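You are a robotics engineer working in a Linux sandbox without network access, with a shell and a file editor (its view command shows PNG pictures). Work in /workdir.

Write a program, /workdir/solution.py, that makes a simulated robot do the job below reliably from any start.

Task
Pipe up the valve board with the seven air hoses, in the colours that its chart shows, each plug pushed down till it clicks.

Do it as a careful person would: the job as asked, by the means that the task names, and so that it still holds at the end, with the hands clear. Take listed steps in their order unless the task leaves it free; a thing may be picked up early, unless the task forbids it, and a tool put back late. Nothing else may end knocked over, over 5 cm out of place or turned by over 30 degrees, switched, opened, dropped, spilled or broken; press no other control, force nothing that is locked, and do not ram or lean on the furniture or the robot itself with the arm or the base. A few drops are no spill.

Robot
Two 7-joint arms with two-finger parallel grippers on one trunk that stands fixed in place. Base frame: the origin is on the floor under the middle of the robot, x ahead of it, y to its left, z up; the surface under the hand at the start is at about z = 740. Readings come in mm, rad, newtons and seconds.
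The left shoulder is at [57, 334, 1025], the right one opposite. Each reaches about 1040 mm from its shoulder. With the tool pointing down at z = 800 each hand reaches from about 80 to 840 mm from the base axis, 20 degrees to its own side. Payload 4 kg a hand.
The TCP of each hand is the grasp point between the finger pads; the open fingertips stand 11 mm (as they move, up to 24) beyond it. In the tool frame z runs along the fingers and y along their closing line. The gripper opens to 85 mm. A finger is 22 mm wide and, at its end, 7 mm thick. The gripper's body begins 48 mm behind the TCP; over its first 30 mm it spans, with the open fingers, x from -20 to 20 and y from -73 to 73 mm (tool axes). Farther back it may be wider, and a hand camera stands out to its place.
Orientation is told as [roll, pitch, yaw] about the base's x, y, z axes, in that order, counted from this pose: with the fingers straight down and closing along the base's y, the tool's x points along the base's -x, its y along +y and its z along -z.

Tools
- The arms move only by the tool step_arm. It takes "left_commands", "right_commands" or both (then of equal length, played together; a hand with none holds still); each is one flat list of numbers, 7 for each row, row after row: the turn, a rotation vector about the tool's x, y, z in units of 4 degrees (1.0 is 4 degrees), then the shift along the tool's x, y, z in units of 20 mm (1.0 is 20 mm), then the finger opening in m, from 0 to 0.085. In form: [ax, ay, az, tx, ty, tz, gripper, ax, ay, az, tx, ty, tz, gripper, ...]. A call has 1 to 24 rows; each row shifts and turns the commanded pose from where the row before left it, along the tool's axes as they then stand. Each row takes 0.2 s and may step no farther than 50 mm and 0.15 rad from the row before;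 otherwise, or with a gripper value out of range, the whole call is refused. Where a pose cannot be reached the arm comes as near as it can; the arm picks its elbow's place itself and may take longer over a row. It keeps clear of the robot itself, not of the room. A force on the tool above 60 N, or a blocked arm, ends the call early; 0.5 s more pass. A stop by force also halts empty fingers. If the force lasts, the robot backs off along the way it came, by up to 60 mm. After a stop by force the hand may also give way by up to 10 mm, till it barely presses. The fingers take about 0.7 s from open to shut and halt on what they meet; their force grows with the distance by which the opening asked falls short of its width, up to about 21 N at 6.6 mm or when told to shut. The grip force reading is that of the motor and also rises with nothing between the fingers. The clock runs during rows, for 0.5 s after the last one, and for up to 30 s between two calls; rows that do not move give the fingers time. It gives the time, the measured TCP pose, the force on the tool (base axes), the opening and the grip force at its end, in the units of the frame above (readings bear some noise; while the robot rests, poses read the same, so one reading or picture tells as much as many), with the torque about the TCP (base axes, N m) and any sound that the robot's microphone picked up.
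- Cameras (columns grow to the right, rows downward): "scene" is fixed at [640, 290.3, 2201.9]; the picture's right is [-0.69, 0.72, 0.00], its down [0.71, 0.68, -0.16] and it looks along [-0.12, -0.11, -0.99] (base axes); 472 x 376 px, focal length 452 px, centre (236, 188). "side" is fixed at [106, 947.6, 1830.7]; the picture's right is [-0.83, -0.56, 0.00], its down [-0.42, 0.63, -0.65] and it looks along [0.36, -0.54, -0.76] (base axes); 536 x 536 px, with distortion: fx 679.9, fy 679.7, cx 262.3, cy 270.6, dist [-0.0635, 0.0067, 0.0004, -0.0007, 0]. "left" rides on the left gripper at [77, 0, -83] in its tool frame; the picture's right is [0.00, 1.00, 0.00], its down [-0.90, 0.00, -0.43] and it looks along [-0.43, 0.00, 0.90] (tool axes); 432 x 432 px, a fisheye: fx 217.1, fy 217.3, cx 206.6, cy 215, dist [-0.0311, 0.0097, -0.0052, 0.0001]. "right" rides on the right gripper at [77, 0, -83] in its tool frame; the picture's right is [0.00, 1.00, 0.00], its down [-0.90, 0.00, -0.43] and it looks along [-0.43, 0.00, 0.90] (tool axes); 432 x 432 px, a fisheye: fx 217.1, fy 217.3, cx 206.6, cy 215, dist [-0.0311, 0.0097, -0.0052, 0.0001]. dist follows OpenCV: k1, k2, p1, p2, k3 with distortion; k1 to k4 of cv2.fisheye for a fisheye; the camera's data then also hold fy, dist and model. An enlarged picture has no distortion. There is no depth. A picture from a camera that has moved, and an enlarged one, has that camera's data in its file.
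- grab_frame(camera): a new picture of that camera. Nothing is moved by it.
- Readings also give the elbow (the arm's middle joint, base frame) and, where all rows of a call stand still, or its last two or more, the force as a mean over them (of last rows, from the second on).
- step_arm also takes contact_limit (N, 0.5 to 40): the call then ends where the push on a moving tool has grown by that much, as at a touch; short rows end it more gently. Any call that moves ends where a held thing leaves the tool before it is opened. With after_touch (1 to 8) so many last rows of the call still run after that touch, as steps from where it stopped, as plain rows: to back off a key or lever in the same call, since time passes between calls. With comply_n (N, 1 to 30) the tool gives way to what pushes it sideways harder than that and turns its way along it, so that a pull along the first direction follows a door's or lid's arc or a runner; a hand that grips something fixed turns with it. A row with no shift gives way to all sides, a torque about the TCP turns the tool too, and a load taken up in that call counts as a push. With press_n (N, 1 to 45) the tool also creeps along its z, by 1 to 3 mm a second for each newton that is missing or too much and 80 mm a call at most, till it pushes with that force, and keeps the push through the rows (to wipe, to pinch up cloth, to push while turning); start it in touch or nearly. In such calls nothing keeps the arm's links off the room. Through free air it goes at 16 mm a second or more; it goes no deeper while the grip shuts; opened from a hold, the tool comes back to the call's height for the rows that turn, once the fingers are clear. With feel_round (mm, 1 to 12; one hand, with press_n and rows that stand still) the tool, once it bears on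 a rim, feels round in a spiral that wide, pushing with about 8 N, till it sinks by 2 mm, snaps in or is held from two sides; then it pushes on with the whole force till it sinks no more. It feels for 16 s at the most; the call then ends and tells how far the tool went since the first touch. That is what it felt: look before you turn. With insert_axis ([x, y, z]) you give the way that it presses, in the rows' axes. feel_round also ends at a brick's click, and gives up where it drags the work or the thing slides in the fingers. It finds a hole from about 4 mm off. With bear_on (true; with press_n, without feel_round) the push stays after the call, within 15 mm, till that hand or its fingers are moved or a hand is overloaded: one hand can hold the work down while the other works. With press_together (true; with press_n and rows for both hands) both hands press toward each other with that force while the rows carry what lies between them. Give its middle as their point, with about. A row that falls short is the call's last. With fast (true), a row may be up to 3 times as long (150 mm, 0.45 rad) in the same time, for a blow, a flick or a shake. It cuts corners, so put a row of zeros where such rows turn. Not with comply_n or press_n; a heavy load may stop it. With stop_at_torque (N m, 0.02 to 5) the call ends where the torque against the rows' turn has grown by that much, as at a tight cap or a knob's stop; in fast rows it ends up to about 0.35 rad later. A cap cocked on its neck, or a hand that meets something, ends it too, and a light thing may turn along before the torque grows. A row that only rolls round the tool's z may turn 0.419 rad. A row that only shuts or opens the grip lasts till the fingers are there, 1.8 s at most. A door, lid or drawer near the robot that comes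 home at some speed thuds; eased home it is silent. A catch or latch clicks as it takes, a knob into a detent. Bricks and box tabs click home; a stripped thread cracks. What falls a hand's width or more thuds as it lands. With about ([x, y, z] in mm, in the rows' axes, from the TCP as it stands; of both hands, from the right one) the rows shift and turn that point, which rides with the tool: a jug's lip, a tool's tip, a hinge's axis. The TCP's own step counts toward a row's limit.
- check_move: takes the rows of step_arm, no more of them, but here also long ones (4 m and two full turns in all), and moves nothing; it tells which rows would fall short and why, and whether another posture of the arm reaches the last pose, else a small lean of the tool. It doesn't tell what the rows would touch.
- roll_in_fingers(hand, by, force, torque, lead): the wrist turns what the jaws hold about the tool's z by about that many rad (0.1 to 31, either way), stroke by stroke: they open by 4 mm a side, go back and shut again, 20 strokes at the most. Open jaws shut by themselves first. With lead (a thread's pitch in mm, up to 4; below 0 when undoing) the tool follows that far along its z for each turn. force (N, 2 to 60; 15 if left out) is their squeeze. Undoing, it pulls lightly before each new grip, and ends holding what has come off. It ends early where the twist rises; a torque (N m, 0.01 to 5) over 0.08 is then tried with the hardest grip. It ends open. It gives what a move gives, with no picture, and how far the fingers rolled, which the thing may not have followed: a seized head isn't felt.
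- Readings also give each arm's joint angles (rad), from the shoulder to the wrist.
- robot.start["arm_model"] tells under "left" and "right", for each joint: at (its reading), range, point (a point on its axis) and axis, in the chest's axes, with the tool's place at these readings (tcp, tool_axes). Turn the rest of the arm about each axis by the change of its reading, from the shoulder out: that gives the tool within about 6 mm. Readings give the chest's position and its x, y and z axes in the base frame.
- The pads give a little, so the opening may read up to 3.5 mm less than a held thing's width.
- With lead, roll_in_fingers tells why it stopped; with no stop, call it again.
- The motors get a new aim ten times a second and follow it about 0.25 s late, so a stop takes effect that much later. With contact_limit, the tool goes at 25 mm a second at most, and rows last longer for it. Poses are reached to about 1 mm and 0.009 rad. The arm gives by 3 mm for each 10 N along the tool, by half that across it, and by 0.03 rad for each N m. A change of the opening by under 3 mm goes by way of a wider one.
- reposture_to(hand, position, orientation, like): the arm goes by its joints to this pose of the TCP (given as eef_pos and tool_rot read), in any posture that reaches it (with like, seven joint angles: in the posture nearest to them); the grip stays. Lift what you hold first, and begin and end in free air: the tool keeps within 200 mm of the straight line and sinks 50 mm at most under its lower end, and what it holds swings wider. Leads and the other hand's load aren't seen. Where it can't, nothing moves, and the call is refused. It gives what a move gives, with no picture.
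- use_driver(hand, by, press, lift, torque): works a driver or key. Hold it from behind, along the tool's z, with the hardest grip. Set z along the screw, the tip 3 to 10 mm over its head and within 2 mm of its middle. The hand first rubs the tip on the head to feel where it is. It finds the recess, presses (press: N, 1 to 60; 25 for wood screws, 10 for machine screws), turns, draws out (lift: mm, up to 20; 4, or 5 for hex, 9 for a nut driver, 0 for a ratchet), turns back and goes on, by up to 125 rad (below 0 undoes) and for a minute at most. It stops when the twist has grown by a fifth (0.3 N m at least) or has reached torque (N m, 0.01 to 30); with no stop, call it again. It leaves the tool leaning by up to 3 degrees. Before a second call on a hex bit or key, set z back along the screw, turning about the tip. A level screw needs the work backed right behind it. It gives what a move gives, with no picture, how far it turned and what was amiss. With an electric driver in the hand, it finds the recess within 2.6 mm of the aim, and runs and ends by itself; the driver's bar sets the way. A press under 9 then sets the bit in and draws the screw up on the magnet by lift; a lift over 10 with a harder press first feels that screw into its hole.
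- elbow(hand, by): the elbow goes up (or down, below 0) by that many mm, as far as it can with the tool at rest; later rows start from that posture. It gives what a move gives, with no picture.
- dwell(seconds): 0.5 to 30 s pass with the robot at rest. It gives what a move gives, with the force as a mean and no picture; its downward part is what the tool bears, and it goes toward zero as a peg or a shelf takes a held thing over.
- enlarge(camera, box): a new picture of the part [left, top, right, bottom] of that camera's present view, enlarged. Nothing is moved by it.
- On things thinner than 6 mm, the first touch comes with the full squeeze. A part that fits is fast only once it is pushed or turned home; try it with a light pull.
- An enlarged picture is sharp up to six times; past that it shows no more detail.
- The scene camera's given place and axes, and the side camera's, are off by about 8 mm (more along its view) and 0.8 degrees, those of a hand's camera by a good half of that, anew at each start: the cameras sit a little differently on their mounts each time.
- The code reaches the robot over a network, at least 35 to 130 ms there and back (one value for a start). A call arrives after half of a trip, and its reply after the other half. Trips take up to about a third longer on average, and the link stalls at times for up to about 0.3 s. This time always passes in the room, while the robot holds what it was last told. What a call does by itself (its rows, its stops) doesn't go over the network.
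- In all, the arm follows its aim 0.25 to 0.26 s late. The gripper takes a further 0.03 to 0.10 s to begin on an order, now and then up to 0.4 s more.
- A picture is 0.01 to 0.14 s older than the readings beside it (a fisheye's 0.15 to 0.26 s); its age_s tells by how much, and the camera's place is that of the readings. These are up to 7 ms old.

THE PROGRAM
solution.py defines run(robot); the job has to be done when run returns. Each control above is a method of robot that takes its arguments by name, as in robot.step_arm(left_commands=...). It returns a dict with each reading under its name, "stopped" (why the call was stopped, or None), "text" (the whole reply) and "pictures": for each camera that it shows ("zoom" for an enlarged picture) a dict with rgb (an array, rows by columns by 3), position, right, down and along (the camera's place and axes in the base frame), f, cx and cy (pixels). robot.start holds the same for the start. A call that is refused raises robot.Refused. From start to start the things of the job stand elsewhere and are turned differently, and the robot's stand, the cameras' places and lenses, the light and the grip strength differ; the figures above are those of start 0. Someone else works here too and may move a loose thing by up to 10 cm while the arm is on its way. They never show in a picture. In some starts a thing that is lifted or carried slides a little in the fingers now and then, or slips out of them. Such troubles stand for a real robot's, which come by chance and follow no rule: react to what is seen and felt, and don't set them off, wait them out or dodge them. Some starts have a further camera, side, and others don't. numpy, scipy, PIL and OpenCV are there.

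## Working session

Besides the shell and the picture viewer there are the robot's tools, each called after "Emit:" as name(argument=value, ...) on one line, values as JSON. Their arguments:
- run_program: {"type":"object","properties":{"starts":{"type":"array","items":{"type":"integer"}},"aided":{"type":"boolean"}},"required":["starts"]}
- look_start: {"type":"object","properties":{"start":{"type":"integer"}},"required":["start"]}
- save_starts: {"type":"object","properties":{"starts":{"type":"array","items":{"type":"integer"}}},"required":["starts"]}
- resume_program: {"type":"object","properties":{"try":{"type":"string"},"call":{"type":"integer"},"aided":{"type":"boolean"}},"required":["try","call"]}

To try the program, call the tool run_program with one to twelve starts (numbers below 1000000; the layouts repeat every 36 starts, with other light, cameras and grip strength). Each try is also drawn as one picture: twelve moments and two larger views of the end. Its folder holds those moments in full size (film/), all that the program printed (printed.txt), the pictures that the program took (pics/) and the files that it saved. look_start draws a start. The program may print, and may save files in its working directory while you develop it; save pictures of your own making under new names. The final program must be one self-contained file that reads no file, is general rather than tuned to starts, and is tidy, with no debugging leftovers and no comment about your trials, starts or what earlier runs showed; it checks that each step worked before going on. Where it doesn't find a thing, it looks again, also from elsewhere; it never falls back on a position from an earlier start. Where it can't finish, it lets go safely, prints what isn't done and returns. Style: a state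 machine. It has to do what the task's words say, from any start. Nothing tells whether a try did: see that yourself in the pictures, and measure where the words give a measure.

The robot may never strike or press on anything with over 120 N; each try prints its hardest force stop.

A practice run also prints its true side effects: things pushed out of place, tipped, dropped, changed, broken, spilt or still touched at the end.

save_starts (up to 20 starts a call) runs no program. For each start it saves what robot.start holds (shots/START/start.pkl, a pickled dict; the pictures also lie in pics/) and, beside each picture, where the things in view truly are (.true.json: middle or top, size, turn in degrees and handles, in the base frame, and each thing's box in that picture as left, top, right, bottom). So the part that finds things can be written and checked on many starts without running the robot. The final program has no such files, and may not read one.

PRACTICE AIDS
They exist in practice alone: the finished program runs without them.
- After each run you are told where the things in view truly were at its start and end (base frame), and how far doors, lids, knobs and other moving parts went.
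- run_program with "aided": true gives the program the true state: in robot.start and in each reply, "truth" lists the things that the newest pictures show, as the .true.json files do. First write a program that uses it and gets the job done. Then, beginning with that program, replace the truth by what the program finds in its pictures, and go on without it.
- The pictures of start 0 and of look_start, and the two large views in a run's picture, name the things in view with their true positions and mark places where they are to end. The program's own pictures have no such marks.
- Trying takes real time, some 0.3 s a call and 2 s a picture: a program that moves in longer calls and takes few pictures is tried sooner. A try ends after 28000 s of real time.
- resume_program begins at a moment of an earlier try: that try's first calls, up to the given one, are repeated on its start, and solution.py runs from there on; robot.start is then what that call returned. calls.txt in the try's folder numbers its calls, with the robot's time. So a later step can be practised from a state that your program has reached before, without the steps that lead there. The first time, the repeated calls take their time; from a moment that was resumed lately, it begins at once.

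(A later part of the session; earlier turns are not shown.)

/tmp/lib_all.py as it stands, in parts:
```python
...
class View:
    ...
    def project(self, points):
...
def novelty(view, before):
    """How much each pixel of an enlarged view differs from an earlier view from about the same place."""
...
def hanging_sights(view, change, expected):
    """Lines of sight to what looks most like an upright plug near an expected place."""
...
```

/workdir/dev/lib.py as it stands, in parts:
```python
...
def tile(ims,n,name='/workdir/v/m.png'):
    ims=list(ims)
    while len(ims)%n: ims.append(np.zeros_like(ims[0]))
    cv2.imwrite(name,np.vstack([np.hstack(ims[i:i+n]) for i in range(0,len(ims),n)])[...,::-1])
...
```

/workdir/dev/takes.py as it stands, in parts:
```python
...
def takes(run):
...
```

```bash
cd /workdir; cat src/e_plan.py src/c_plugs.py
```

```text
# Ways to hold a plug, as its place in the tool frame.
FINGER_END = 24.0
BY_BODY = Plug(None, (14, 0, FINGER_END - 6), (1, 0, 0))  # from above, to lift it off the table
SLANTED = Plug(None, (8.1, 0, FINGER_END + 9.2), (0.5, 0, 0.866))  # in the air, to push it in
TRAVEL_Z = 985.0  # an empty hand on its way over the board
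HANGING_Z = 1270.0  # a hand from which a hose hangs clear of the board
CROSSING_Z = 970.0  # a plug's nose on its way over the hoses that are plugged in

# The station is where a plug hangs to be taken. Its nose and the hands' yaws there, for the left hand at the valve:
STATION = np.array([485.0, 30.0, 945.0])
VALVE_YAW, CYLINDER_YAW = 280.0, 15.0
HOISTED = 55.0  # how much higher the plug hangs while the other hand notes what lies behind the station
HOLDING_PITCH = 55.0  # of a hand that holds a plug by its body, so that the hose leaves it downward without a kink

# The hand in the tool frame: the corners of its half-open fingertips, and balls as x, y, z and radius.
FINGER_CORNERS = np.array([(x, y, FINGER_END) for x in (-11, 11) for y in (-17, 17)])
HAND_BALLS = np.array([(0, 9, 12, 10), (0, -9, 12, 10), (0, 20, -12, 13), (0, -20, -12, 13), (0, 30, -38, 16),
                       (0, -30, -38, 16), (0, 25, -65, 24), (0, -25, -65, 24), (0, 0, -105, 44), (77, 0, -90, 20),
                       (-45, 0, -120, 18), (0, 0, -160, 48), (60, 25, -180, 25), (60, -25, -180, 25),
                       (0, 0, -230, 48), (0, 0, -310, 62)], float)

# What stands about, as boxes in the board's frame: the valves, the air block and cylinders, the bin, the tools, the wall.
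BOXES = np.array([[(-30, -165, 700), (45, 180, 790)], [(-147, 132, 700), (-101, 178, 797)],
                  [(-225, 65, 700), (-85, 95, 799)], [(-205, -35, 700), (-85, -5, 799)],
                  [(-185, -135, 700), (-85, -105, 799)], [(115, 400, 700), (400, 700, 875)],
                  [(105, -700, 700), (400, -230, 860)], [(-900, -900, 0), (400, WALL_Y, 3000)]], float)


def hand_balls(q):
    return q[:3] + HAND_BALLS[:, :3] @ tool_axes(q[3:]).T


def hands_gap(a, b):
    """The least distance between two hands at their poses."""
    distances = np.linalg.norm(hand_balls(a)[:, None] - hand_balls(b), axis=2)
    return float((distances - HAND_BALLS[:, 3] - HAND_BALLS[:, 3:]).min())


def upright_pose(held, nose, yaw):
    """The pose that puts a held plug's nose at a point, its tip straight down."""
    return pose(nose, -held.slant, yaw, held.nose)


def dangling(held, q):
    """The plug at the other end of the hose, where it hangs from a plug that a hand holds at a pose."""
    plug, dips = held.from_tool(q), (-90, -45, 0, 40, 90)
    behind, below = np.interp(plug.dip, dips, (0, 45, 70, 70, 44)), np.interp(plug.dip, dips, (412, 400, 368, 335, 308))
    return Plug(plug.colour, plug.at(-11.5) + np.sign(held.slant) * behind * heading(q[5]) - below * UP, -UP)


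def viewing_poses(plug, yaw):
    """Two poses side by side from which a hand sees a hanging plug clear of its fingers."""
    return [pose(plug.nose + 125 * UP - 80 * heading(yaw) + aside * heading(yaw + 90), -40, yaw) for aside in (-60, 60)]


def taking_pose(plug, yaw):
    """The pose near a yaw that has a hanging plug in the slanted grasp, leaning with it."""
    lean = np.clip(np.arctan2(plug.axis @ heading(yaw), -plug.axis[2]) / DEG, -25, 25)
    roll = np.clip(np.arcsin(plug.axis @ heading(yaw + 90)), -0.35, 0.35)
    axes = turn(heading(yaw) * roll) @ tool_axes([0, -SLANTED.slant - lean, yaw])
    return pose_of(plug.at(-10) - axes @ SLANTED.at(-10), axes, yaw)


def rolled(q, start, end, share):
    """A pose with the axes that a hand has on its way between two poses half a turn apart, rolling about its fingers."""
    roll = np.array([0, 0, -np.sign(end[5] - start[5]) * np.pi])
    first, last = tool_axes(start[3:]), tool_axes(end[3:]) @ turn(-roll)
    return pose_of(q[:3], first @ turn(share * turn_vector(first.T @ last)) @ turn(share * roll), q[5])


class Planner:
    """Chooses poses that the arms reach and that keep the hands clear of the things on the table."""

    def __init__(self, arms, board, seated):
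        self.arms = arms
        self.board = board
        self.seated = seated
        self.chart_edge = {1: 60.0, -1: 60.0}

    def note_chart(self, view, side):
        """Notes how near the chart's foot comes to the hoses on one side of the board."""
        spots = level_grid((30, min(205 * side, 360 * side)), (170, max(205 * side, 360 * side)), TABLE_Z, 2.0)
        light = view.sample(likeness(view.rgb, "white"), view.project(self.board.to_base(spots))) > 0.4
        wide = cv2.morphologyEx(light.astype(np.uint8), cv2.MORPH_OPEN, np.ones((10, 10), np.uint8)) > 0
        self.chart_edge[side] = float(np.clip(spots[wide][:, 0].min(initial=150), 50, 150))

    def room(self, q):
        """The least distance from the hand at a pose to anything but the table and the hoses."""
        centres = self.board.to_board(hand_balls(q))
        boxes = np.array([*BOXES, *(np.add(PORTS[port], [(-6, -6, 0), (6, 6, 45)]) for port in self.seated)])
        outside = np.maximum(np.maximum(boxes[:, 0] - centres[:, None], centres[:, None] - boxes[:, 1]), 0)
        gaps = np.linalg.norm(outside, axis=2).min(axis=1)
        x, y, z = centres.T
        edge = np.where(np.abs(y) < 200, 60, np.where(y > 0, self.chart_edge[1], self.chart_edge[-1]))
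        chart = np.max([0.87 * (edge - x) + 0.5 * (z - TABLE_Z), np.abs(y) - 360, z - 1010], axis=0)
        return float((np.minimum(gaps, chart) - HAND_BALLS[:, 3]).min())

    def crowding(self, q):
        """How deep the hand at a pose reaches into the arches of the hoses that are plugged in."""
        angles = np.linspace(0.3, np.pi - 0.3, 9)[:, None]
        arches = [np.add(PORTS[a], np.subtract(PORTS[b], PORTS[a]) * (1 - np.cos(angles)) / 2) + UP * (35 + 70 * np.sin(angles))
                  for a, b, _, _ in CHART if a in self.seated and b in self.seated]
        centres = self.board.to_board(hand_balls(q))
        return sum(max(20 - (np.linalg.norm(arch[:, None] - centres, axis=2) - HAND_BALLS[:, 3]).min(), 0) for arch in arches)

    def strain(self, hand, q):
        """Zero for an easy pose, growing as the arm nears its length, the end of a joint or a dead point."""
        span = self.arms.stretch(hand, q)
        _, lean, _, _, twist, fold, spin = self.arms.linkage[hand].plain(q) / DEG
        if not 300 < span < REACH or not 8 < self.arms.wound(hand, q) < 352 or fold > 113 or max(abs(twist), abs(spin)) > 172:
            return np.inf
        return (max(span - 660, 0) + max(400 - span, 0) + 3 * max(abs(spin) - 150, 0) + 3 * max(fold - 95, 0)
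                + 3 * max(25 - fold, 0) + 8 * max(16 - lean, 0))

    def meeting(self, hand, q, other_q):
        """Zero while the two arms and hands at their poses keep well apart, growing as they near each other."""
        linkages = self.arms.linkage[hand], self.arms.linkage[OTHER[hand]]
        a, b = (linkage.line(linkage.plain(p)) for linkage, p in zip(linkages, (q, other_q)))
        return 1.5 * max(215 - np.linalg.norm(a[:, None] - b, axis=2).min(), 0) + 5 * max(35 - hands_gap(q, other_q), 0)

    def grasp_pose(self, hand, plug, roll):
        """The pose in which a hand has a lying plug by its body."""
        askew = np.clip(plug.dip, -10, 24)
        q = pose(plug.nose, askew - plug.dip, azimuth(-plug.axis), BY_BODY.nose + [0.08 * abs(askew), 0, 0], roll)
        corners = q[:3] + FINGER_CORNERS @ tool_axes(q[3:]).T
        q[2] += max(np.max(self.board.floor(corners) + 0.8 - corners[:, 2]), 0)
        q = self.arms.unwound(hand, q)
        wound = self.arms.wound(hand, q)
        q[5] += SIDE[hand] * (np.clip(wound, 14, 346) - wound)
        return q

    def best_grasp(self, hand, plug):
        """The cost and the roll of the best way to take a lying plug."""
        options = []
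        for roll in (0, 5, -5, 10, -10, 14, -14):
            q = self.grasp_pose(hand, plug, roll)
            room = self.room(q)
            cost = 0.5 * self.strain(hand, shifted(q, 25 * UP)) + 4 * abs(roll) + 5 * max(12 - room, 0)
            options.append((cost if room > -3 else np.inf, roll))
        return min(options)

    def best_hoist(self, hand, q):
        """An easy pose like a given one, turned a little or nearer to the robot, to lift a hose straight up to."""
        options = []
        for turned, back, inward in itertools.product((0, 15, 30, 45, 60), (0, 50, 100, 150), (0, 30, 60)):
            other = self.arms.drawn_in(hand, q + [-back, -SIDE[hand] * inward, 0, 0, 0, SIDE[hand] * turned])
            options.append((self.strain(hand, other) + 0.5 * turned + length((other - q)[:2] * [0.5, 1.5]), other))
        return min(options, key=lambda option: option[0])[1]

    def best_insertion(self, hand, port, liked, shunned, other_q=None):
        """The yaw at which a hand best stands at a port: near one that is liked, away from those that are shunned."""
        options = []
        for turned in range(-100, 101, 10):
            q = upright_pose(SLANTED, self.board.port(port), liked + turned)
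            above = shifted(q, (CROSSING_Z - PORTS[port][2]) * UP)
            strain = max(self.strain(hand, q), self.strain(hand, drawn_back(q, 70)), self.strain(hand, above))
            strain += 0 if other_q is None else self.meeting(hand, drawn_back(above, 40), other_q)
            room = min(self.room(q), self.room(drawn_back(q, 70)))
            options.append((0.5 * strain + turned ** 2 / 80 + 10 * max(6 - room, 0) + self.crowding(q)
                            + sum(40 for yaw in shunned if abs(yaw - q[5]) < 25), q[5]))
        cost, yaw = min(options)
        if cost == np.inf:
            raise Trouble("the %s hand does not reach %s" % (hand, port))
        return yaw

    def best_escort(self, hand, port, yaw):
        """While a hand plugs in at a yaw: the way from its plug to the other one, and the yaw of the hand that holds that up."""
        other, options = OTHER[hand], []
        noses = [self.board.port(port), np.r_[self.board.port(port)[:2], CROSSING_Z]]
        for (back, up), toward, turned in itertools.product(((100, 225), (150, 190), (190, 150)), (10, 25, 40), (0, 15, 30, 45)):
            way = up * UP - back * heading(SIDE[hand] * toward)
            cost = 0.1 * abs(back - 150) + turned ** 2 / 60 + 1.5 * max(angle_between(way * [1, 1, 0], heading(yaw)) - 50, 0)
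            for nose in noses:
                q = upright_pose(SLANTED, nose + way, SIDE[hand] * (toward - turned))
                cost += 0.3 * self.strain(other, q) + self.meeting(other, q, upright_pose(SLANTED, nose, yaw))
            options.append((cost, way, q[5]))
        return min(options, key=lambda option: option[0])[1:]


# A plug, along its axis from the front of its coloured body (its nose).
TIP_LENGTH, TIP_R = 12.0, 4.0
BODY_LENGTH, BODY_R = 28.0, 6.5
FERRULE_LENGTH, FERRULE_R = 7.0, 3.75
HOSE_LENGTH = 350.0
LYING_Z = TABLE_Z + BODY_R
COLOURS = ("red", "blue", "white")


class Plug:
    """A plug's colour, its nose and the direction in which its tip points."""

    def __init__(self, colour, nose, axis, score=0.0):
        self.colour = colour
        self.nose = np.asarray(nose, float)
        self.axis = unit(axis)
        self.score = score

    def at(self, station):
        return self.nose + station * self.axis

    @property
    def middle(self):
        return self.at(-BODY_LENGTH / 2)

    def from_tool(self, q):
        """This plug, given in the frame of a tool at a pose, in the base frame."""
        return Plug(self.colour, q[:3] + tool_axes(q[3:]) @ self.nose, tool_axes(q[3:]) @ self.axis, self.score)

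    def to_tool(self, q):
        return Plug(self.colour, (self.nose - q[:3]) @ tool_axes(q[3:]), self.axis @ tool_axes(q[3:]), self.score)

    def shifted(self, by):
        return Plug(self.colour, self.nose + by, self.axis, self.score)

    def dipped(self, dip):
        axis = unit(self.axis * [1, 1, 0]) * np.cos(dip * DEG) - UP * np.sin(dip * DEG)
        return Plug(self.colour, self.middle + axis * BODY_LENGTH / 2, axis)

    def centred(self):
        """In a tool's frame: as the closing fingers leave it."""
        return Plug(self.colour, self.nose * [1, 0, 1], self.axis * [1, 0, 1])

    def grounded(self, board, eye):
        """In the base frame: moved along its line of sight onto the table or the plate, unless it is well above them."""
        ends = np.array([self.at(station) for station in (TIP_LENGTH, 0, -BODY_LENGTH)])
        gap = np.min(ends[:, 2] - np.array([TIP_R, BODY_R, BODY_R]) * np.cos(self.dip * DEG) - board.floor(ends))
        return self.shifted(-gap * (eye - self.nose) / (eye - self.nose)[2]) if gap < 4 else self

    @property
    def slant(self):
        """In a tool's frame: the angle from the fingers' direction toward the camera."""
        return float(np.degrees(np.arctan2(self.axis[0], self.axis[2])))

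    @property
    def dip(self):
        """In the base frame: how far the tip points below the level."""
        return float(np.degrees(np.arcsin(-self.axis[2])))


def likeness(rgb, colour):
    """How much each pixel looks like a hose colour: 0 for the table, about 1 for a plug."""
    red, green, blue = np.moveaxis(rgb.astype(np.float32), -1, 0)
    if colour == "red":
        return np.maximum(red - np.maximum(green, blue) - 10, 0) / 130
    if colour == "blue":
        return np.maximum(blue - red - 15, 0) / 120
    least, most = np.minimum(np.minimum(red, green), blue), np.maximum(np.maximum(red, green), blue)
    return np.maximum(least - np.maximum(most - least - 20, 0) - 80, 0) / 140


def plug_masks(yaw, cell):
    """Filters about the middle of a plug's body that lies along a yaw: its quarters, and its surroundings."""
    half = int(24 / cell)
    spots = np.dstack(np.mgrid[-half:half + 1, -half:half + 1]) * cell
    along, across = spots @ heading(yaw)[:2], spots @ heading(yaw + 90)[:2]

    def box(a, b, c, d):
        mask = (np.clip(np.minimum(along - a, b - along) / cell + 0.5, 0, 1)
                * np.clip(np.minimum(across - c, d - across) / cell + 0.5, 0, 1))
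        return (mask / mask.sum()).astype(np.float32)

    quarters = [box(a, a + 10, c, c + 3) for a in (-12.5, 2.5) for c in (-5.5, 2.5)]
    flanks = (box(-13, 13, 8, 11) + box(-13, 13, -11, -8)) / 2
    shoulders = sum(box(a, a + 5, c, c + 3) for a in (-21, 16) for c in (-7.5, 4.5)) / 4
    return quarters, 0.6 * flanks + 0.4 * shoulders


def plug_scores(tint, cell, yaws):
    """For a picture of a plane: how much a plug's body shows at each place, and at which of some yaws."""
    scores = []
    for yaw in yaws:
        quarters, round_it = plug_masks(yaw, cell)
        body = np.min([cv2.filter2D(tint, -1, mask) for mask in quarters], axis=0)
        scores.append(body - cv2.filter2D(tint, -1, round_it))
    return np.max(scores, axis=0), np.array(yaws)[np.argmax(scores, axis=0)]


def find_plugs(view, colour, low, high, hidden, z=LYING_Z):
    """Plugs of a colour that lie about level at a height within a box of the base frame, best first."""
    cell = 1.5
    grid = level_grid(low, high, z, cell)
    pixels = view.project(grid)
    best, best_yaw = plug_scores(view.sample(likeness(view.rgb, colour), pixels) * view.shows(pixels), cell, range(0, 180, 10))
    best[hidden(grid)] = 0
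    plugs = []
    while best.max() > (0.42 if colour == "white" else 0.25) and len(plugs) < 8:
        i, j = np.unravel_index(best.argmax(), best.shape)
        middle, axis = grid[i, j], heading(best_yaw[i, j])
        if hose_showing(view, colour, middle, axis) > hose_showing(view, colour, middle, -axis):
            axis = -axis
        plugs.append(Plug(colour, middle + axis * BODY_LENGTH / 2, axis, float(best[i, j])))
        offset = grid - middle
        best[(np.abs(offset @ axis) < 26) & (np.abs(offset @ np.cross(UP, axis)) < 10)] = 0
    return plugs


def hose_showing(view, colour, middle, way):
    """How clearly a hose leaves a plug's body in a direction."""
    tint = likeness(view.rgb, colour)
    across = unit(np.cross(way, view.position - middle))
    run = np.arange(0, 16, 1.0)[:, None]
    lines = np.array([middle + way * (27 + run) + across * (offset + bend * run)
                      for offset in np.arange(-4, 4.1, 1.0) for bend in (-0.3, -0.15, 0, 0.15, 0.3)])
    centre, left, right = (view.sample(tint, view.project(lines + k * across)) for k in (0, -4.5, 4.5))
    return float((centre - (left + right) / 2).mean(axis=1).max())


def body_outline(plug, eye):
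    """Points of the edge of a plug's coloured body as seen from an eye, and for each a point just outside."""
    toward = eye - plug.nose
    station = toward @ plug.axis
    distance = length(toward - station * plug.axis)
    near = unit(toward - station * plug.axis)
    side = np.cross(plug.axis, near)
    points, outward = [], []
    for sign in (-1, 1):
        normal = near * BODY_R / distance + sign * side * np.sqrt(1 - (BODY_R / distance) ** 2)
        for s in np.linspace(2.5, BODY_LENGTH - 2.5, 10):
            points.append(plug.at(-s) + BODY_R * normal)
            outward.append(normal)
    for end, way, metal in ((0, 1, TIP_R), (-BODY_LENGTH, -1, FERRULE_R)):
        face_shows = way * (station - end) > 0
        for across in (-4.9, -4.4, -2.5, -1.2, 0, 1.2, 2.5, 4.4, 4.9):
            radius = metal if face_shows and abs(across) < metal else BODY_R - 0.6
            depth = np.sqrt(radius ** 2 - across ** 2) * (-1 if face_shows and abs(across) > metal else 1)
            points.append(plug.at(end) + across * side + depth * near)
            outward.append(way * plug.axis)
    return np.array(points), np.array(points) + np.array(outward)


def edge_marks(view, tint, plug, reach):
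    """For each outline point: the pixel of the picture's edge near it, the edge's normal and its strength."""
    points, outside = body_outline(plug, view.position)
    pixels = view.project(points)
    normals = unit(view.project(outside) - pixels)
    scale = view.f / length(plug.middle - view.position)
    gap = max(1.0, 0.3 * scale)
    offsets = np.arange(-reach * scale - 1, reach * scale + 1.01, 0.25)
    inner, outer = (view.sample(tint, pixels[:, None] + normals[:, None] * (offsets + k)[:, None]) for k in (-gap, gap))
    drop = np.maximum(inner - outer, 0)
    peak = (drop * (1 - 0.4 * (offsets / offsets[-1]) ** 2)).argmax(axis=1)
    weight = drop ** 3 * (np.abs(offsets - offsets[peak][:, None]) < 1.5 * gap) + 1e-9
    found = pixels + normals * (weight @ offsets / weight.sum(axis=1))[:, None]
    strength = np.clip(drop.max(axis=1) / 0.3, 0, 1) * view.shows(found)
    return found, normals / scale, strength


def fit_plug(views, tints, plug, spread=(20, 20, 20), lean=0.3):
    """Fits a plug to the edges in some views; its score is the least share of its outline that a view confirms."""
    level = unit(np.cross(UP + [1e-3, 0, 0], plug.axis))
    swings = np.array([level, np.cross(plug.axis, level)])

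    def moved(x):
        axis = unit(plug.axis + x[3:] @ swings)
        return Plug(plug.colour, plug.middle + x[:3] + axis * BODY_LENGTH / 2, axis)

    def misses(x, marks):
        return [((view.project(body_outline(moved(x), view.position)[0]) - found) * normals).sum(axis=1)
                for view, (found, normals, _) in zip(views, marks)]

    def errors(x, marks):
        weighted = [miss * strength / 0.15 for miss, (_, _, strength) in zip(misses(x, marks), marks)]
        return np.concatenate(weighted + [x / np.r_[spread, 0.5, lean]])

    x = np.zeros(5)
    for reach in (4.0, 2.5, 1.2, 0.7):
        marks = [edge_marks(view, tint, moved(x), reach) for view, tint in zip(views, tints)]
        x = least_squares(errors, x, args=(marks,), loss="soft_l1", x_scale=[1, 1, 1, 0.05, 0.05], max_nfev=8).x
    fitted = moved(x)
    fitted.score = min(float(np.mean((np.abs(miss) < 0.5) * strength))
                       for miss, (_, _, strength) in zip(misses(x, marks), marks))
    return fitted


def fit_lying(views, guesses, **limits):
    """The best fit of a plug's coloured body, starting from each of some guesses."""
    tints = [cv2.GaussianBlur(likeness(view.rgb, guesses[0].colour), (0, 0), 0.8) for view in views]
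    return max((fit_plug(views, tints, guess, **limits) for guess in guesses), key=lambda plug: plug.score)
```

```bash
cd /workdir; cat dev/h8.py dev/takes.py dev/hooks.py dev/x6.py dev/n.sh dev/pics.py dev/ed.py; ls runs | tail -20
```

```text
from takes import *
import sys
runs=sys.argv[2:]; ims=[]
for run in runs:
    for k in takes(run):
        v=k['views']; t=time.time(); p=find_hanging([v[-1],v[-2]],v[:2],k['expected']); T=k['truth']
        if sys.argv[1]!='q' or p.score<0.45: print(run[4:],k['n'],p.colour,v[0].hand[0],(p.nose-k['expected'].nose).round(0),'dip %.0f az %.0f s %.2f'%(p.dip,azimuth(p.axis),p.score),(T['centre']-p.at(-11.5)).round(1) if T else '',T['tilt'] if T else '','%.1fs'%(time.time()-t))
        if p.colour=='white' or p.score<0.45:
            for a,b in ((v[-1],v[0]),(v[-2],v[1])):
                u=a.project(p.at(-11.5)); M=np.array([[2.,0,60-2*u[0]],[0,2,120-2*u[1]]]); row=[]
                for im in (a.rgb,np.dstack([(255*np.clip(novelty(a,b),0,1)).astype(np.uint8)]*3)):
                    im=cv2.warpAffine(im,M,(120,240),flags=cv2.INTER_CUBIC); row.append(im)
                sd=unit(np.cross(p.axis,a.position-p.nose))
                for x in a.project(p.nose+plug_edges()[0][::2]@np.array([p.axis,np.cross(sd,p.axis),sd])): cv2.circle(row[1],tuple(int(round(c)) for c in M@np.r_[x-.5,1]),1,(255,0,0),-1)
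                cv2.putText(row[0],'%d %.2f'%(k['n'],p.score),(2,14),0,.45,(255,255,0),1); ims+=row
tile(ims[:48],12)
# collects the views of every take in some runs
from lib import *
import re
def takes(run):
    log=pickle.load(open('/workdir/runs/%s/log.pkl'%run,'rb')); N=open('/workdir/runs/%s/notes.txt'%run).read().splitlines(); out=[]; mount={}
    V={}; last=log[0][2]; truth=None; TT={}
    for n,(name,k,r) in enumerate(log):
        if 'left_eef_pos' in r: last=r
        truth=r.get('truth',truth)
        if name in('grab_frame','enlarge') and k['camera'] in HANDS:
            v=View(list(r['pictures'].values())[0],last[k['camera']+'_eef_pos']); v.hand=k['camera']; v.n=n; v.truth=truth; V[n]=v
    S=pickle.load(open('/workdir/runs/%s/states.pkl'%run,'rb'))
    for (n0,name,blob),(n1,nxt,blob1) in zip(S,S[1:]):
        if name!='take': continue
        d=pickle.loads(blob)['d']; mount=d['arms']['d']['mount']; vs=[]
        for n in range(n0,n1+1):
            if n in V and n>n0:
                v=V[n].mounted(mount[V[n].hand]); v.n=n; v.hand=V[n].hand; v.truth=V[n].truth; vs.append(v)
        e=[l for l in N if ' expected <' in l and 'in hand' not in l and n0<=int(l.split()[0])<=n1]
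        if not e: continue
        m=re.search(r'<(\w+) \[(.*?)\]',e[0]); exp=Plug(m.group(1),np.array(m.group(2).split(),float),-UP)
        T=[t for t in vs[-1].truth or () if t['name']==exp.colour+' hose plug' and 880<t['centre'][2]<1050]
        out.append(dict(run=run,n=n1,views=vs,expected=exp,truth=T[0] if T else None))
    return out


import pickle as _pk, time as _tm, traceback as _tb
np.set_printoptions(linewidth=200,suppress=True,precision=1)
class Logged:
    def __init__(s,robot):
        s._r=robot; s.start=robot.start; s.Refused=robot.Refused; s.log=[('start',{},robot.start)]; s.t0=_tm.time(); s.f=open('notes.txt','w'); s.clock=0; s.truth=None; s.npic=0
    def __getattr__(s,name):
        def f(**k):
            r=getattr(s._r,name)(**k); s.log.append((name,k,r)); s.clock=r.get('clock',s.clock); s.truth=r.get('truth',s.truth)
            for l in r['text'].split('\n'):
                if 'heard' in l or 'out of reach' in l or 'first touch' in l: s.write('   >>',l[:260])
            if r['stopped'] and 'as much as was asked' not in r['stopped']: s.write('   STOP',r['stopped'][:200])
            for h in HANDS:
                if h+'_wrist_force' in r and length(r[h+'_wrist_force'])>6: s.write('   force',h,r[h+'_wrist_force'])
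            return r
        return f
    def write(s,*w): print('%3d %5.1f %4.0f'%(len(s.log)-1,s.clock,_tm.time()-s.t0),*w,file=s.f,flush=True)
    def save(s): _pk.dump(s.log,open('log.pkl','wb'))
Plug.__repr__=lambda p:'<%s %s az%.0f dip%.0f sl%.0f s%.2f%s>'%(p.colour,p.nose,azimuth(p.axis),p.dip,p.slant,p.score,'') if length(p.nose)<100 else '<%s %s az%.0f dip%.0f s%.2f%s>'%(p.colour,p.nose,azimuth(p.axis),p.dip,p.score,'')
def _note(self,*w):
    R=self.robot; extra=[]
    if w[0]=='peek':
        p=SCENE or R._r.start['pictures'].get('scene')
        if p:
            d=(self.board.to_base([-70,0,820])-p['position'])@np.column_stack([p[k] for k in('right','down','along')]); u,v=(np.array([p['cx'],p['cy']])+p['f']*d[:2]/d[2]).astype(int).tolist()
            R.enlarge(camera='scene',box=[u-80,v-80,u+80,v+80])
        return
    if w[0] in('in hand','second look','taker sees') and R.truth:
        p=w[-1]; h=w[1] if w[0]=='in hand' else None
        if h: p=p.from_tool(self.arms.measured(h))
        T=[t for t in R.truth if t['name']==p.colour+' hose plug']
        if T:
            t=min(T,key=lambda t:length(t['centre']-p.at(-11.5))); d=t['centre']-p.at(-11.5)
            if h: d=d@tool_axes(self.arms.measured(h)[3:])
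            if length(d)<40: extra=['| T-e',d,'tilt %d/%d'%(t['tilt'],round(90-p.dip))]
    R.write(*[round(x,2) if isinstance(x,float) else x for x in w],*extra)
    if w[0]=='state': R.states.append((len(R.log)-1,w[1],_pk.dumps(_enc(self))))
Job.note=_note
Arms.note=lambda s,*w:s.robot.write(*w)
def _enc(o):
    if isinstance(o,(Job,Arms,Planner,Board,Plug)):
        return {'__c':type(o).__name__,'d':{k:_enc(v) for k,v in o.__dict__.items() if k not in('robot','mate','reading','linkage','view','hose') and not callable(v) and not (isinstance(o,Planner) and k in('arms','board'))}}
    if isinstance(o,dict): return {k:_enc(v) for k,v in o.items()}
    if isinstance(o,(list,tuple)): return type(o)(_enc(v) for v in o)
    return o
def _dec(o):
    if isinstance(o,dict) and '__c' in o:
        x=object.__new__(globals()[o['__c']]); x.mate=None; x.curl=0; x.__dict__.update({k:_dec(v) for k,v in o['d'].items()}); return x
    if isinstance(o,dict): return {k:_dec(v) for k,v in o.items()}
    if isinstance(o,(list,tuple)): return type(o)(_dec(v) for v in o)
    return o
RESUME=SCENE=None
#RESUME
def run(robot):
    robot=Logged(robot); robot.states=[]
    try:
        if RESUME:
            import base64
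            name,blob,start=_pk.loads(base64.b64decode(RESUME)); globals()['SCENE']=start['pictures'].get('scene'); real=robot.start; robot.start=start; job=Job(robot)
            old=_dec(_pk.loads(blob)); job.arms.__dict__.update(old.arms.__dict__); old.arms=job.arms
            job.planner=Planner(job.arms,old.board,old.seated); job.planner.__dict__.update(old.planner.__dict__); old.planner=job.planner; job.planner.seated=old.seated
            job.__dict__.update(old.__dict__); job.arms.reading=real if 'left_eef_pos' in real else robot.dwell(seconds=0.5)
            first=[getattr(job,name)]; dec=job.decide
            def decide(): return first.pop() if first else dec()
            job.decide=decide; job.run()
        else: Job(robot).run()
    except SystemExit: pass
    except Exception: robot.write(_tb.format_exc()); print('CRASH',_tb.format_exc()[-300:])
    finally: robot.save(); _pk.dump(robot.states,open('states.pkl','wb'))

# aided: falls back on the truth for the hanging plug, and stops after some lines
LINES=3
_fh=find_hanging; _J=[]
def find_hanging(views,befores,expected):
    p=_fh(views,befores,expected); R=_J[0].robot
    T=[t for t in R.truth or () if t['name']==p.colour+' hose plug' and 880<t['centre'][2]<1050]
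    if T:
        c=np.array(min(T,key=lambda t:length(t['centre']-expected.middle))['centre'])
        if p.score<0.5 or length(c-p.at(-11.5))>4:
            _J[0].note('taker sees','WRONG',p); p=Plug(p.colour,c-11.5*UP,-UP,0.99)
    return p
_fp=Job.find_plug
def find_plug(self):
    _J[:]=[self]
    if len(self.seated)>=2*LINES: raise SystemExit
    return _fp(self)
Job.find_plug=find_plug
#!/bin/bash
# n.sh run [pattern] [from] [to]: compact notes
grep -v " state \|survey\|calibration\| down \|first look\|over port\|heard: snap$\|   force\|it sank and bears\|first touch" /workdir/runs/$1/notes.txt | grep -E "${2:-.}" | sed -E 's/ +/ /g; s/^ ?([0-9]+) [0-9.]+ [0-9]+/\1/; s/; the commanded pose.*//; s/a hand was stopped on its way: //; s/stopped in //' | awk -v a=${3:-0} -v b=${4:-99999} '$1+0>=a && $1+0<=b' | cut -c1-${W:-150}
# pics.py size cols run:lo-hi ... : all pictures in those call ranges
import pickle,cv2,numpy as np,sys
size,c=int(sys.argv[1]),int(sys.argv[2]); ims=[]
for a in sys.argv[3:]:
    run,rs=a.split(':'); log=pickle.load(open('/workdir/runs/%s/log.pkl'%run,'rb'))
    for r in rs.split(','):
        lo,hi=(list(map(int,r.split('-')))*2)[:2]
        for n in range(lo,min(hi+1,len(log))):
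            if log[n][2]['pictures']:
                im=cv2.resize(list(log[n][2]['pictures'].values())[0]['rgb'],(size,size),interpolation=cv2.INTER_AREA).copy(); cv2.putText(im,run[9:]+':'+str(n),(4,16),0,0.6,(255,255,0),2); ims.append(im)
c=min(c,len(ims))
while len(ims)%c: ims.append(np.zeros_like(ims[0]))
cv2.imwrite('/workdir/v/m.png',np.vstack([np.hstack(ims[i:i+c]) for i in range(0,len(ims),c)])[...,::-1])
def sub(f,a,b,n=1):
    f='/workdir/src/'+f; t=open(f).read(); assert a in t,(f,a); open(f,'w').write(t.replace(a,b,n))
def between(f,a,b,new):
    f='/workdir/src/'+f; t=open(f).read(); i=t.index(a); j=t.index(b,i) if b else len(t); open(f,'w').write(t[:i]+new+t[j:])
028_start14
028_start15
028_start17
028_start24
028_start26
028_start28
028_start31
028_start7
029_start1
029_start13
029_start15
029_start18
029_start2
029_start26
029_start28
029_start7
030_start2
031_start0
031_start2
031_start25
```

```bash
cd /workdir; cat dev/lib.py; ./py dev/h8.py a 031_start2 031_start0 031_start25; W=170 dev/n.sh 031_start25 'motion|taker|expected|in hand|TROUB' | head -70
```

```text
import glob,pickle,json,time
_src=''.join(open(f).read() for f in sorted(glob.glob('/workdir/src/[a-y]_*.py')))
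open('/tmp/lib_all.py','w').write(_src)
exec(compile(_src,'/tmp/lib_all.py','exec'),globals())
def shot(i): return pickle.load(open('/workdir/shots/%d/start.pkl'%i,'rb'))
def tile(ims,n,name='/workdir/v/m.png'):
    ims=list(ims)
    while len(ims)%n: ims.append(np.zeros_like(ims[0]))
    cv2.imwrite(name,np.vstack([np.hstack(ims[i:i+n]) for i in range(0,len(ims),n)])[...,::-1])
np.set_printoptions(linewidth=200,suppress=True,precision=2)
def views_of(path):
    log=pickle.load(open(path,'rb')); out=[]; last=log[0][2]
    for n,k,r in log:
        if 'left_eef_pos' in r: last=r
        if n in('grab_frame','enlarge') and k['camera'] in HANDS:
            v=View(list(r['pictures'].values())[0],last[k['camera']+'_eef_pos']); v.hand=k['camera']; v.truth=r.get('truth'); v.reading=last; out.append(v)
    return out
def draw(v,plugs,scale=1,im=None):
    im=cv2.resize(v.rgb,None,fx=scale,fy=scale,interpolation=cv2.INTER_CUBIC) if im is None else im
    for p in plugs:
        for u in v.project(body_outline(p,v.position)[0])*scale: cv2.circle(im,(int(u[0]),int(u[1])),1 if scale*v.f>500 else 0,(0,255,0),-1)
        u=v.project(p.at(12))*scale; cv2.circle(im,(int(u[0]),int(u[1])),2,(255,255,0),-1)
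    return im
start2 75 blue r [3. 3. 1.] dip 85 az -60 s 0.63 [ 2.   0.5 -0.9] 4 1.2s
start2 123 blue r [ 2.  6. -0.] dip 85 az -43 s 0.70 [ 0.5 -0.1 -0. ] 4 1.1s
start2 158 blue l [-12.  -9.  -2.] dip 86 az -103 s 0.65 [-0.2  0.5  0. ] 4 1.1s
start2 243 white l [-15.   5.   6.] dip 85 az 1 s 0.54 [ 11.3  -9.3 -10.2] 3 1.2s
start2 277 white r [-18. -17.  -1.] dip 86 az -29 s 0.64 [ 0.4  0.5 -0.5] 3 1.2s
start2 364 white r [-1.  5. -6.] dip 85 az -128 s 0.63   1.1s
start2 405 white r [-7.  0. -2.] dip 86 az -83 s 0.69   1.1s
start2 446 white r [-6. -1. -2.] dip 86 az -63 s 0.65   1.2s
start2 459 white r [-5.  2. -2.] dip 85 az -110 s 0.69   1.1s
start0 75 blue r [-6.  2. -1.] dip 87 az -98 s 0.69 [-0.2 -0.  -0.3] 3 1.1s
start0 102 blue l [-14.  19.   1.] dip 87 az 11 s 0.67 [-0.1 -0.6  0.7] 3 1.1s
start0 188 white l [ 5. 10. -3.] dip 83 az 83 s 0.23 [-15.3  -8.5  -0.2] 4 1.1s
start0 218 white l [ 5. -1. -5.] dip 86 az 40 s 0.65 [-0.6 -1.   0.6] 5 1.0s
start0 267 white l [ 7. -3. -5.] dip 85 az 15 s 0.66 [-2.1 -0.1  2. ] 5 1.0s
start0 317 white r [-8.  1. -7.] dip 88 az 119 s 0.54 [-0.4 -0.   0. ] 4 1.0s
start0 401 white r [-2. -5. -4.] dip 87 az -86 s 0.62   1.1s
start0 422 white r [-2. -8. -5.] dip 87 az -82 s 0.66   1.1s
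start0 463 white r [ 3. -7. -4.] dip 87 az -55 s 0.63   1.0s
start0 480 white r [-4. -5. -3.] dip 87 az -99 s 0.65   1.0s
start25 55 blue r [ 7.  3. -1.] dip 86 az -80 s 0.71 [-0.   1.1  1.3] 3 1.1s
start25 84 blue l [ -6. -11.  -3.] dip 85 az -91 s 0.69 [ 0.9 -0.8 -0.6] 4 1.0s
start25 166 white l [ 20. -17.  17.] dip 81 az -102 s 0.35   1.0s
start25 207 white l [ 5. -1. -2.] dip 86 az 35 s 0.65   1.1s
start25 232 white l [ 2. -7. 25.] dip 88 az 30 s 0.36   1.1s
start25 265 white l [ 6. -0. -5.] dip 86 az 55 s 0.65   1.1s
start25 304 white r [-10.  11.  -6.] dip 87 az 86 s 0.53   1.1s
start25 332 white r [-13.   4.  -6.] dip 87 az 120 s 0.59   1.1s
start25 356 white r [-26.  11.  -6.] dip 87 az 147 s 0.57   1.1s
start25 372 white r [-12.  10.  -7.] dip 87 az 89 s 0.59   1.1s
41 motion 3549
45 motion 181398
49 motion 42
53 motion 9
55 taker sees WRONG <blue [490.8 33. 945.3] az-60 dip86 s0.42> | T-e [1.7 1.2 0.2] tilt 3/4
55 expected <blue [485. 30. 945.] az-180 dip90 s0.00>
55 taker sees <blue [492. 35. 945.5] az-180 dip90 s0.99> | T-e [0. 0. 0.] tilt 3/0
59 in hand right expected <blue [ 7.9 -0. 33. ] az-0 dip-60 sl30 s0.00> | T-e [-1.4 0.2 2. ] tilt 2/0
59 in hand right taken <blue [ 7.5 0.2 32.8] az0 dip-60 sl30 s0.72> | T-e [-1. -0. 2.1] tilt 2/0
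74 motion 56
78 motion 441
82 motion 20
84 taker sees WRONG <blue [479.1 19.2 942.3] az-102 dip86 s0.44> | T-e [ 0.7 -1. -0.8] tilt 4/4
84 expected <blue [485. 30. 945.] az-180 dip90 s0.00>
84 taker sees <blue [480. 19. 941.5] az-180 dip90 s0.99> | T-e [0. 0. 0.] tilt 4/0
90 in hand left expected <blue [ 8.3 -0. 34.2] az0 dip-60 sl30 s0.00> | T-e [ 0. -0.3 0. ] tilt 4/0
90 in hand left taken <blue [ 8.6 0.1 34.3] az0 dip-59 sl31 s0.71> | T-e [-0.1 -0.3 -0.2] tilt 4/1
94 in hand left <blue [ 8.6 0.2 34.3] az0 dip-58 sl32 s0.68> | T-e [ 0.2 -0.3 -0.2] tilt 6/0
107 in hand right <blue [ 7.1 0.2 32.8] az0 dip-61 sl29 s0.65> | T-e [-1. 0.1 2.3] tilt 1/1
140 motion 2975
144 motion 14472
148 motion 217
152 motion 535
156 motion 185193
160 motion 184474
164 motion 28
166 expected <white [485. -30. 945.] az-180 dip90 s0.00>
166 taker sees <white [430.1 7.4 977.5] az153 dip86 s0.23>
166 TROUBLE no plug is seen to hang at the station
177 motion 41
181 motion 64
185 motion 325
189 motion 10393
193 motion 183072
197 motion 40
201 motion 237
205 motion 697
207 expected <white [485. -30. 945.] az-180 dip90 s0.00>
207 taker sees <white [499. -37.4 935.3] az30 dip85 s0.33>
207 TROUBLE no plug is seen to hang at the station
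218 motion 158937
222 motion 50
226 motion 43
230 motion 8
232 expected <white [485. -30. 945.] az-180 dip90 s0.00>
232 taker sees <white [450.4 7.4 976.4] az176 dip70 s0.32>
232 TROUBLE no plug is seen to hang at the station
243 motion 146328
247 motion 2916
251 motion 116
255 motion 183760
259 motion 200
263 motion 25
265 expected <white [485. -30. 945.] az-180 dip90 s0.00>
265 taker sees <white [490.5 -30.2 940.9] az49 dip86 s0.54>
271 in hand left expected <white [ 7.3 -0. 33.4] az-0 dip-60 sl30 s0.00>
271 in hand left taken <white [ 7. -0.1 32.9] az0 dip-61 sl29 s0.66>
286 motion 2040
290 motion 135
294 motion 184020
298 motion 96
302 motion 25
304 expected <white [485. -30. 945.] az-180 dip90 s0.00>
304 taker sees <white [475.6 -21.6 940.5] az87 dip86 s0.40>
304 TROUBLE no plug is seen to hang at the station
314 motion 74
318 motion 35
322 motion 184623
326 motion 69
330 motion 3
```

View /workdir/v/m.png

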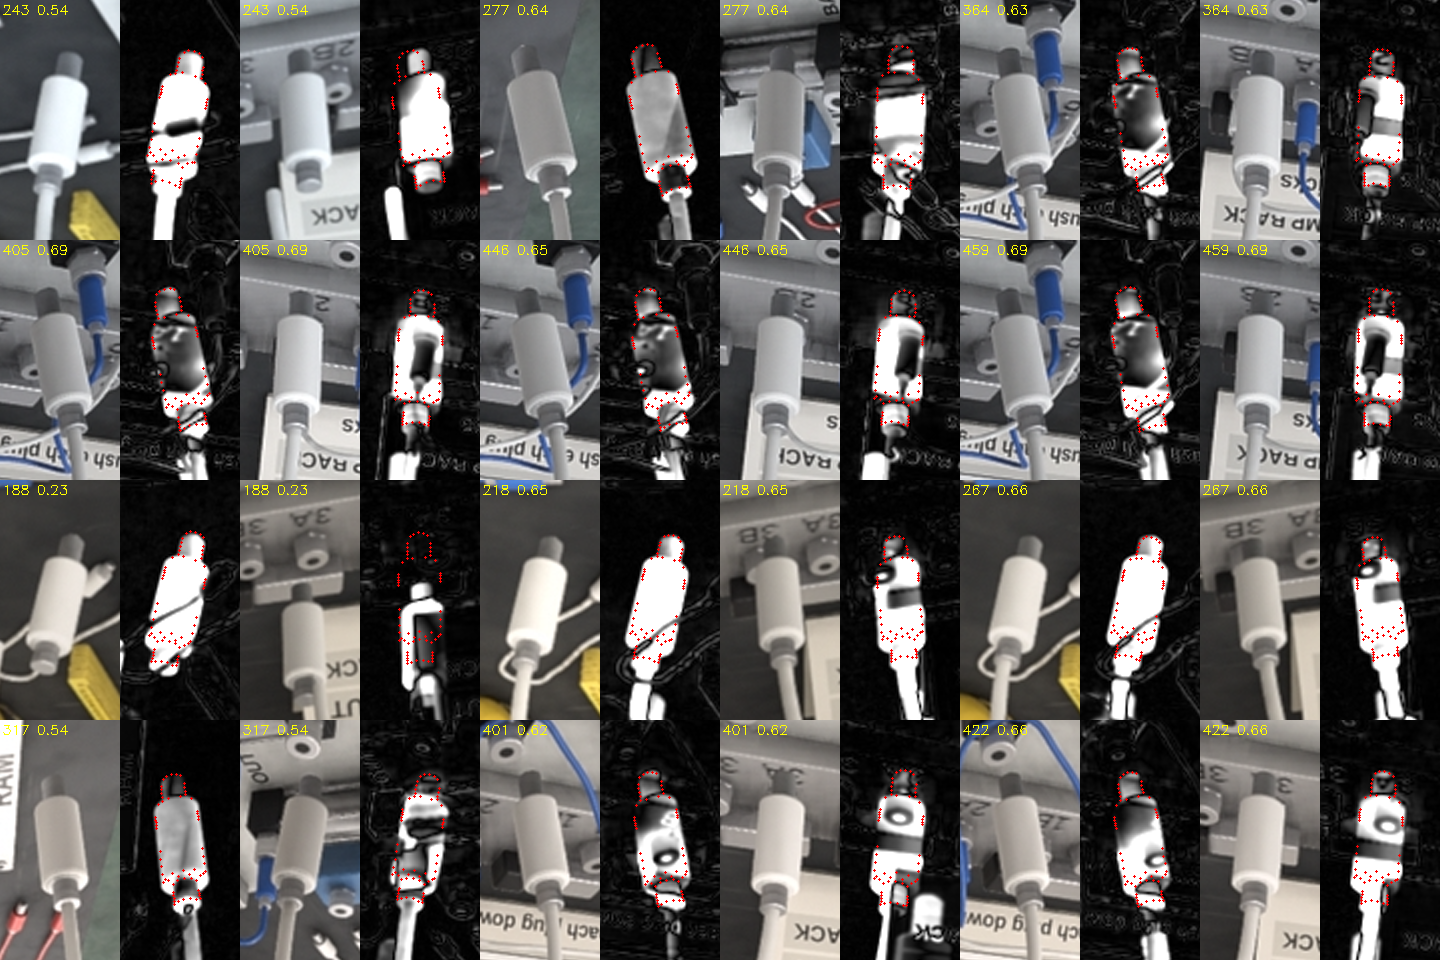

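```bash
cd /workdir; cat > dev/h9.py <<'E'
from takes import *
import sys
ims=[]
for run,n in (('031_start25',166),('031_start25',232),('031_start25',265)):
    k=[k for k in takes(run) if k['n']==n][0]; v=k['views']
    for a,b in ((v[-1],v[0]),(v[-2],v[1])):
        ch=novelty(a,b); im=a.rgb.copy()
        for s,d in hanging_sights(a,ch,k['expected']):
            u=a.project(a.position+200*d); cv2.circle(im,(int(u[0]),int(u[1])),3,(255,0,0),-1); cv2.putText(im,'%.2f'%s,(int(u[0])+5,int(u[1])),0,.4,(255,255,0),1)
        u=a.project(k['expected'].middle); cv2.circle(im,(int(u[0]),int(u[1])),4,(0,255,0),1)
        ims+=[cv2.resize(x,(360,360),interpolation=cv2.INTER_AREA) for x in (im,np.dstack([(255*np.clip(ch,0,1)).astype(np.uint8)]*3))]
tile(ims,4,'/workdir/v/m2.png')
E
./py dev/h9.py
```

```text
(no output)
```

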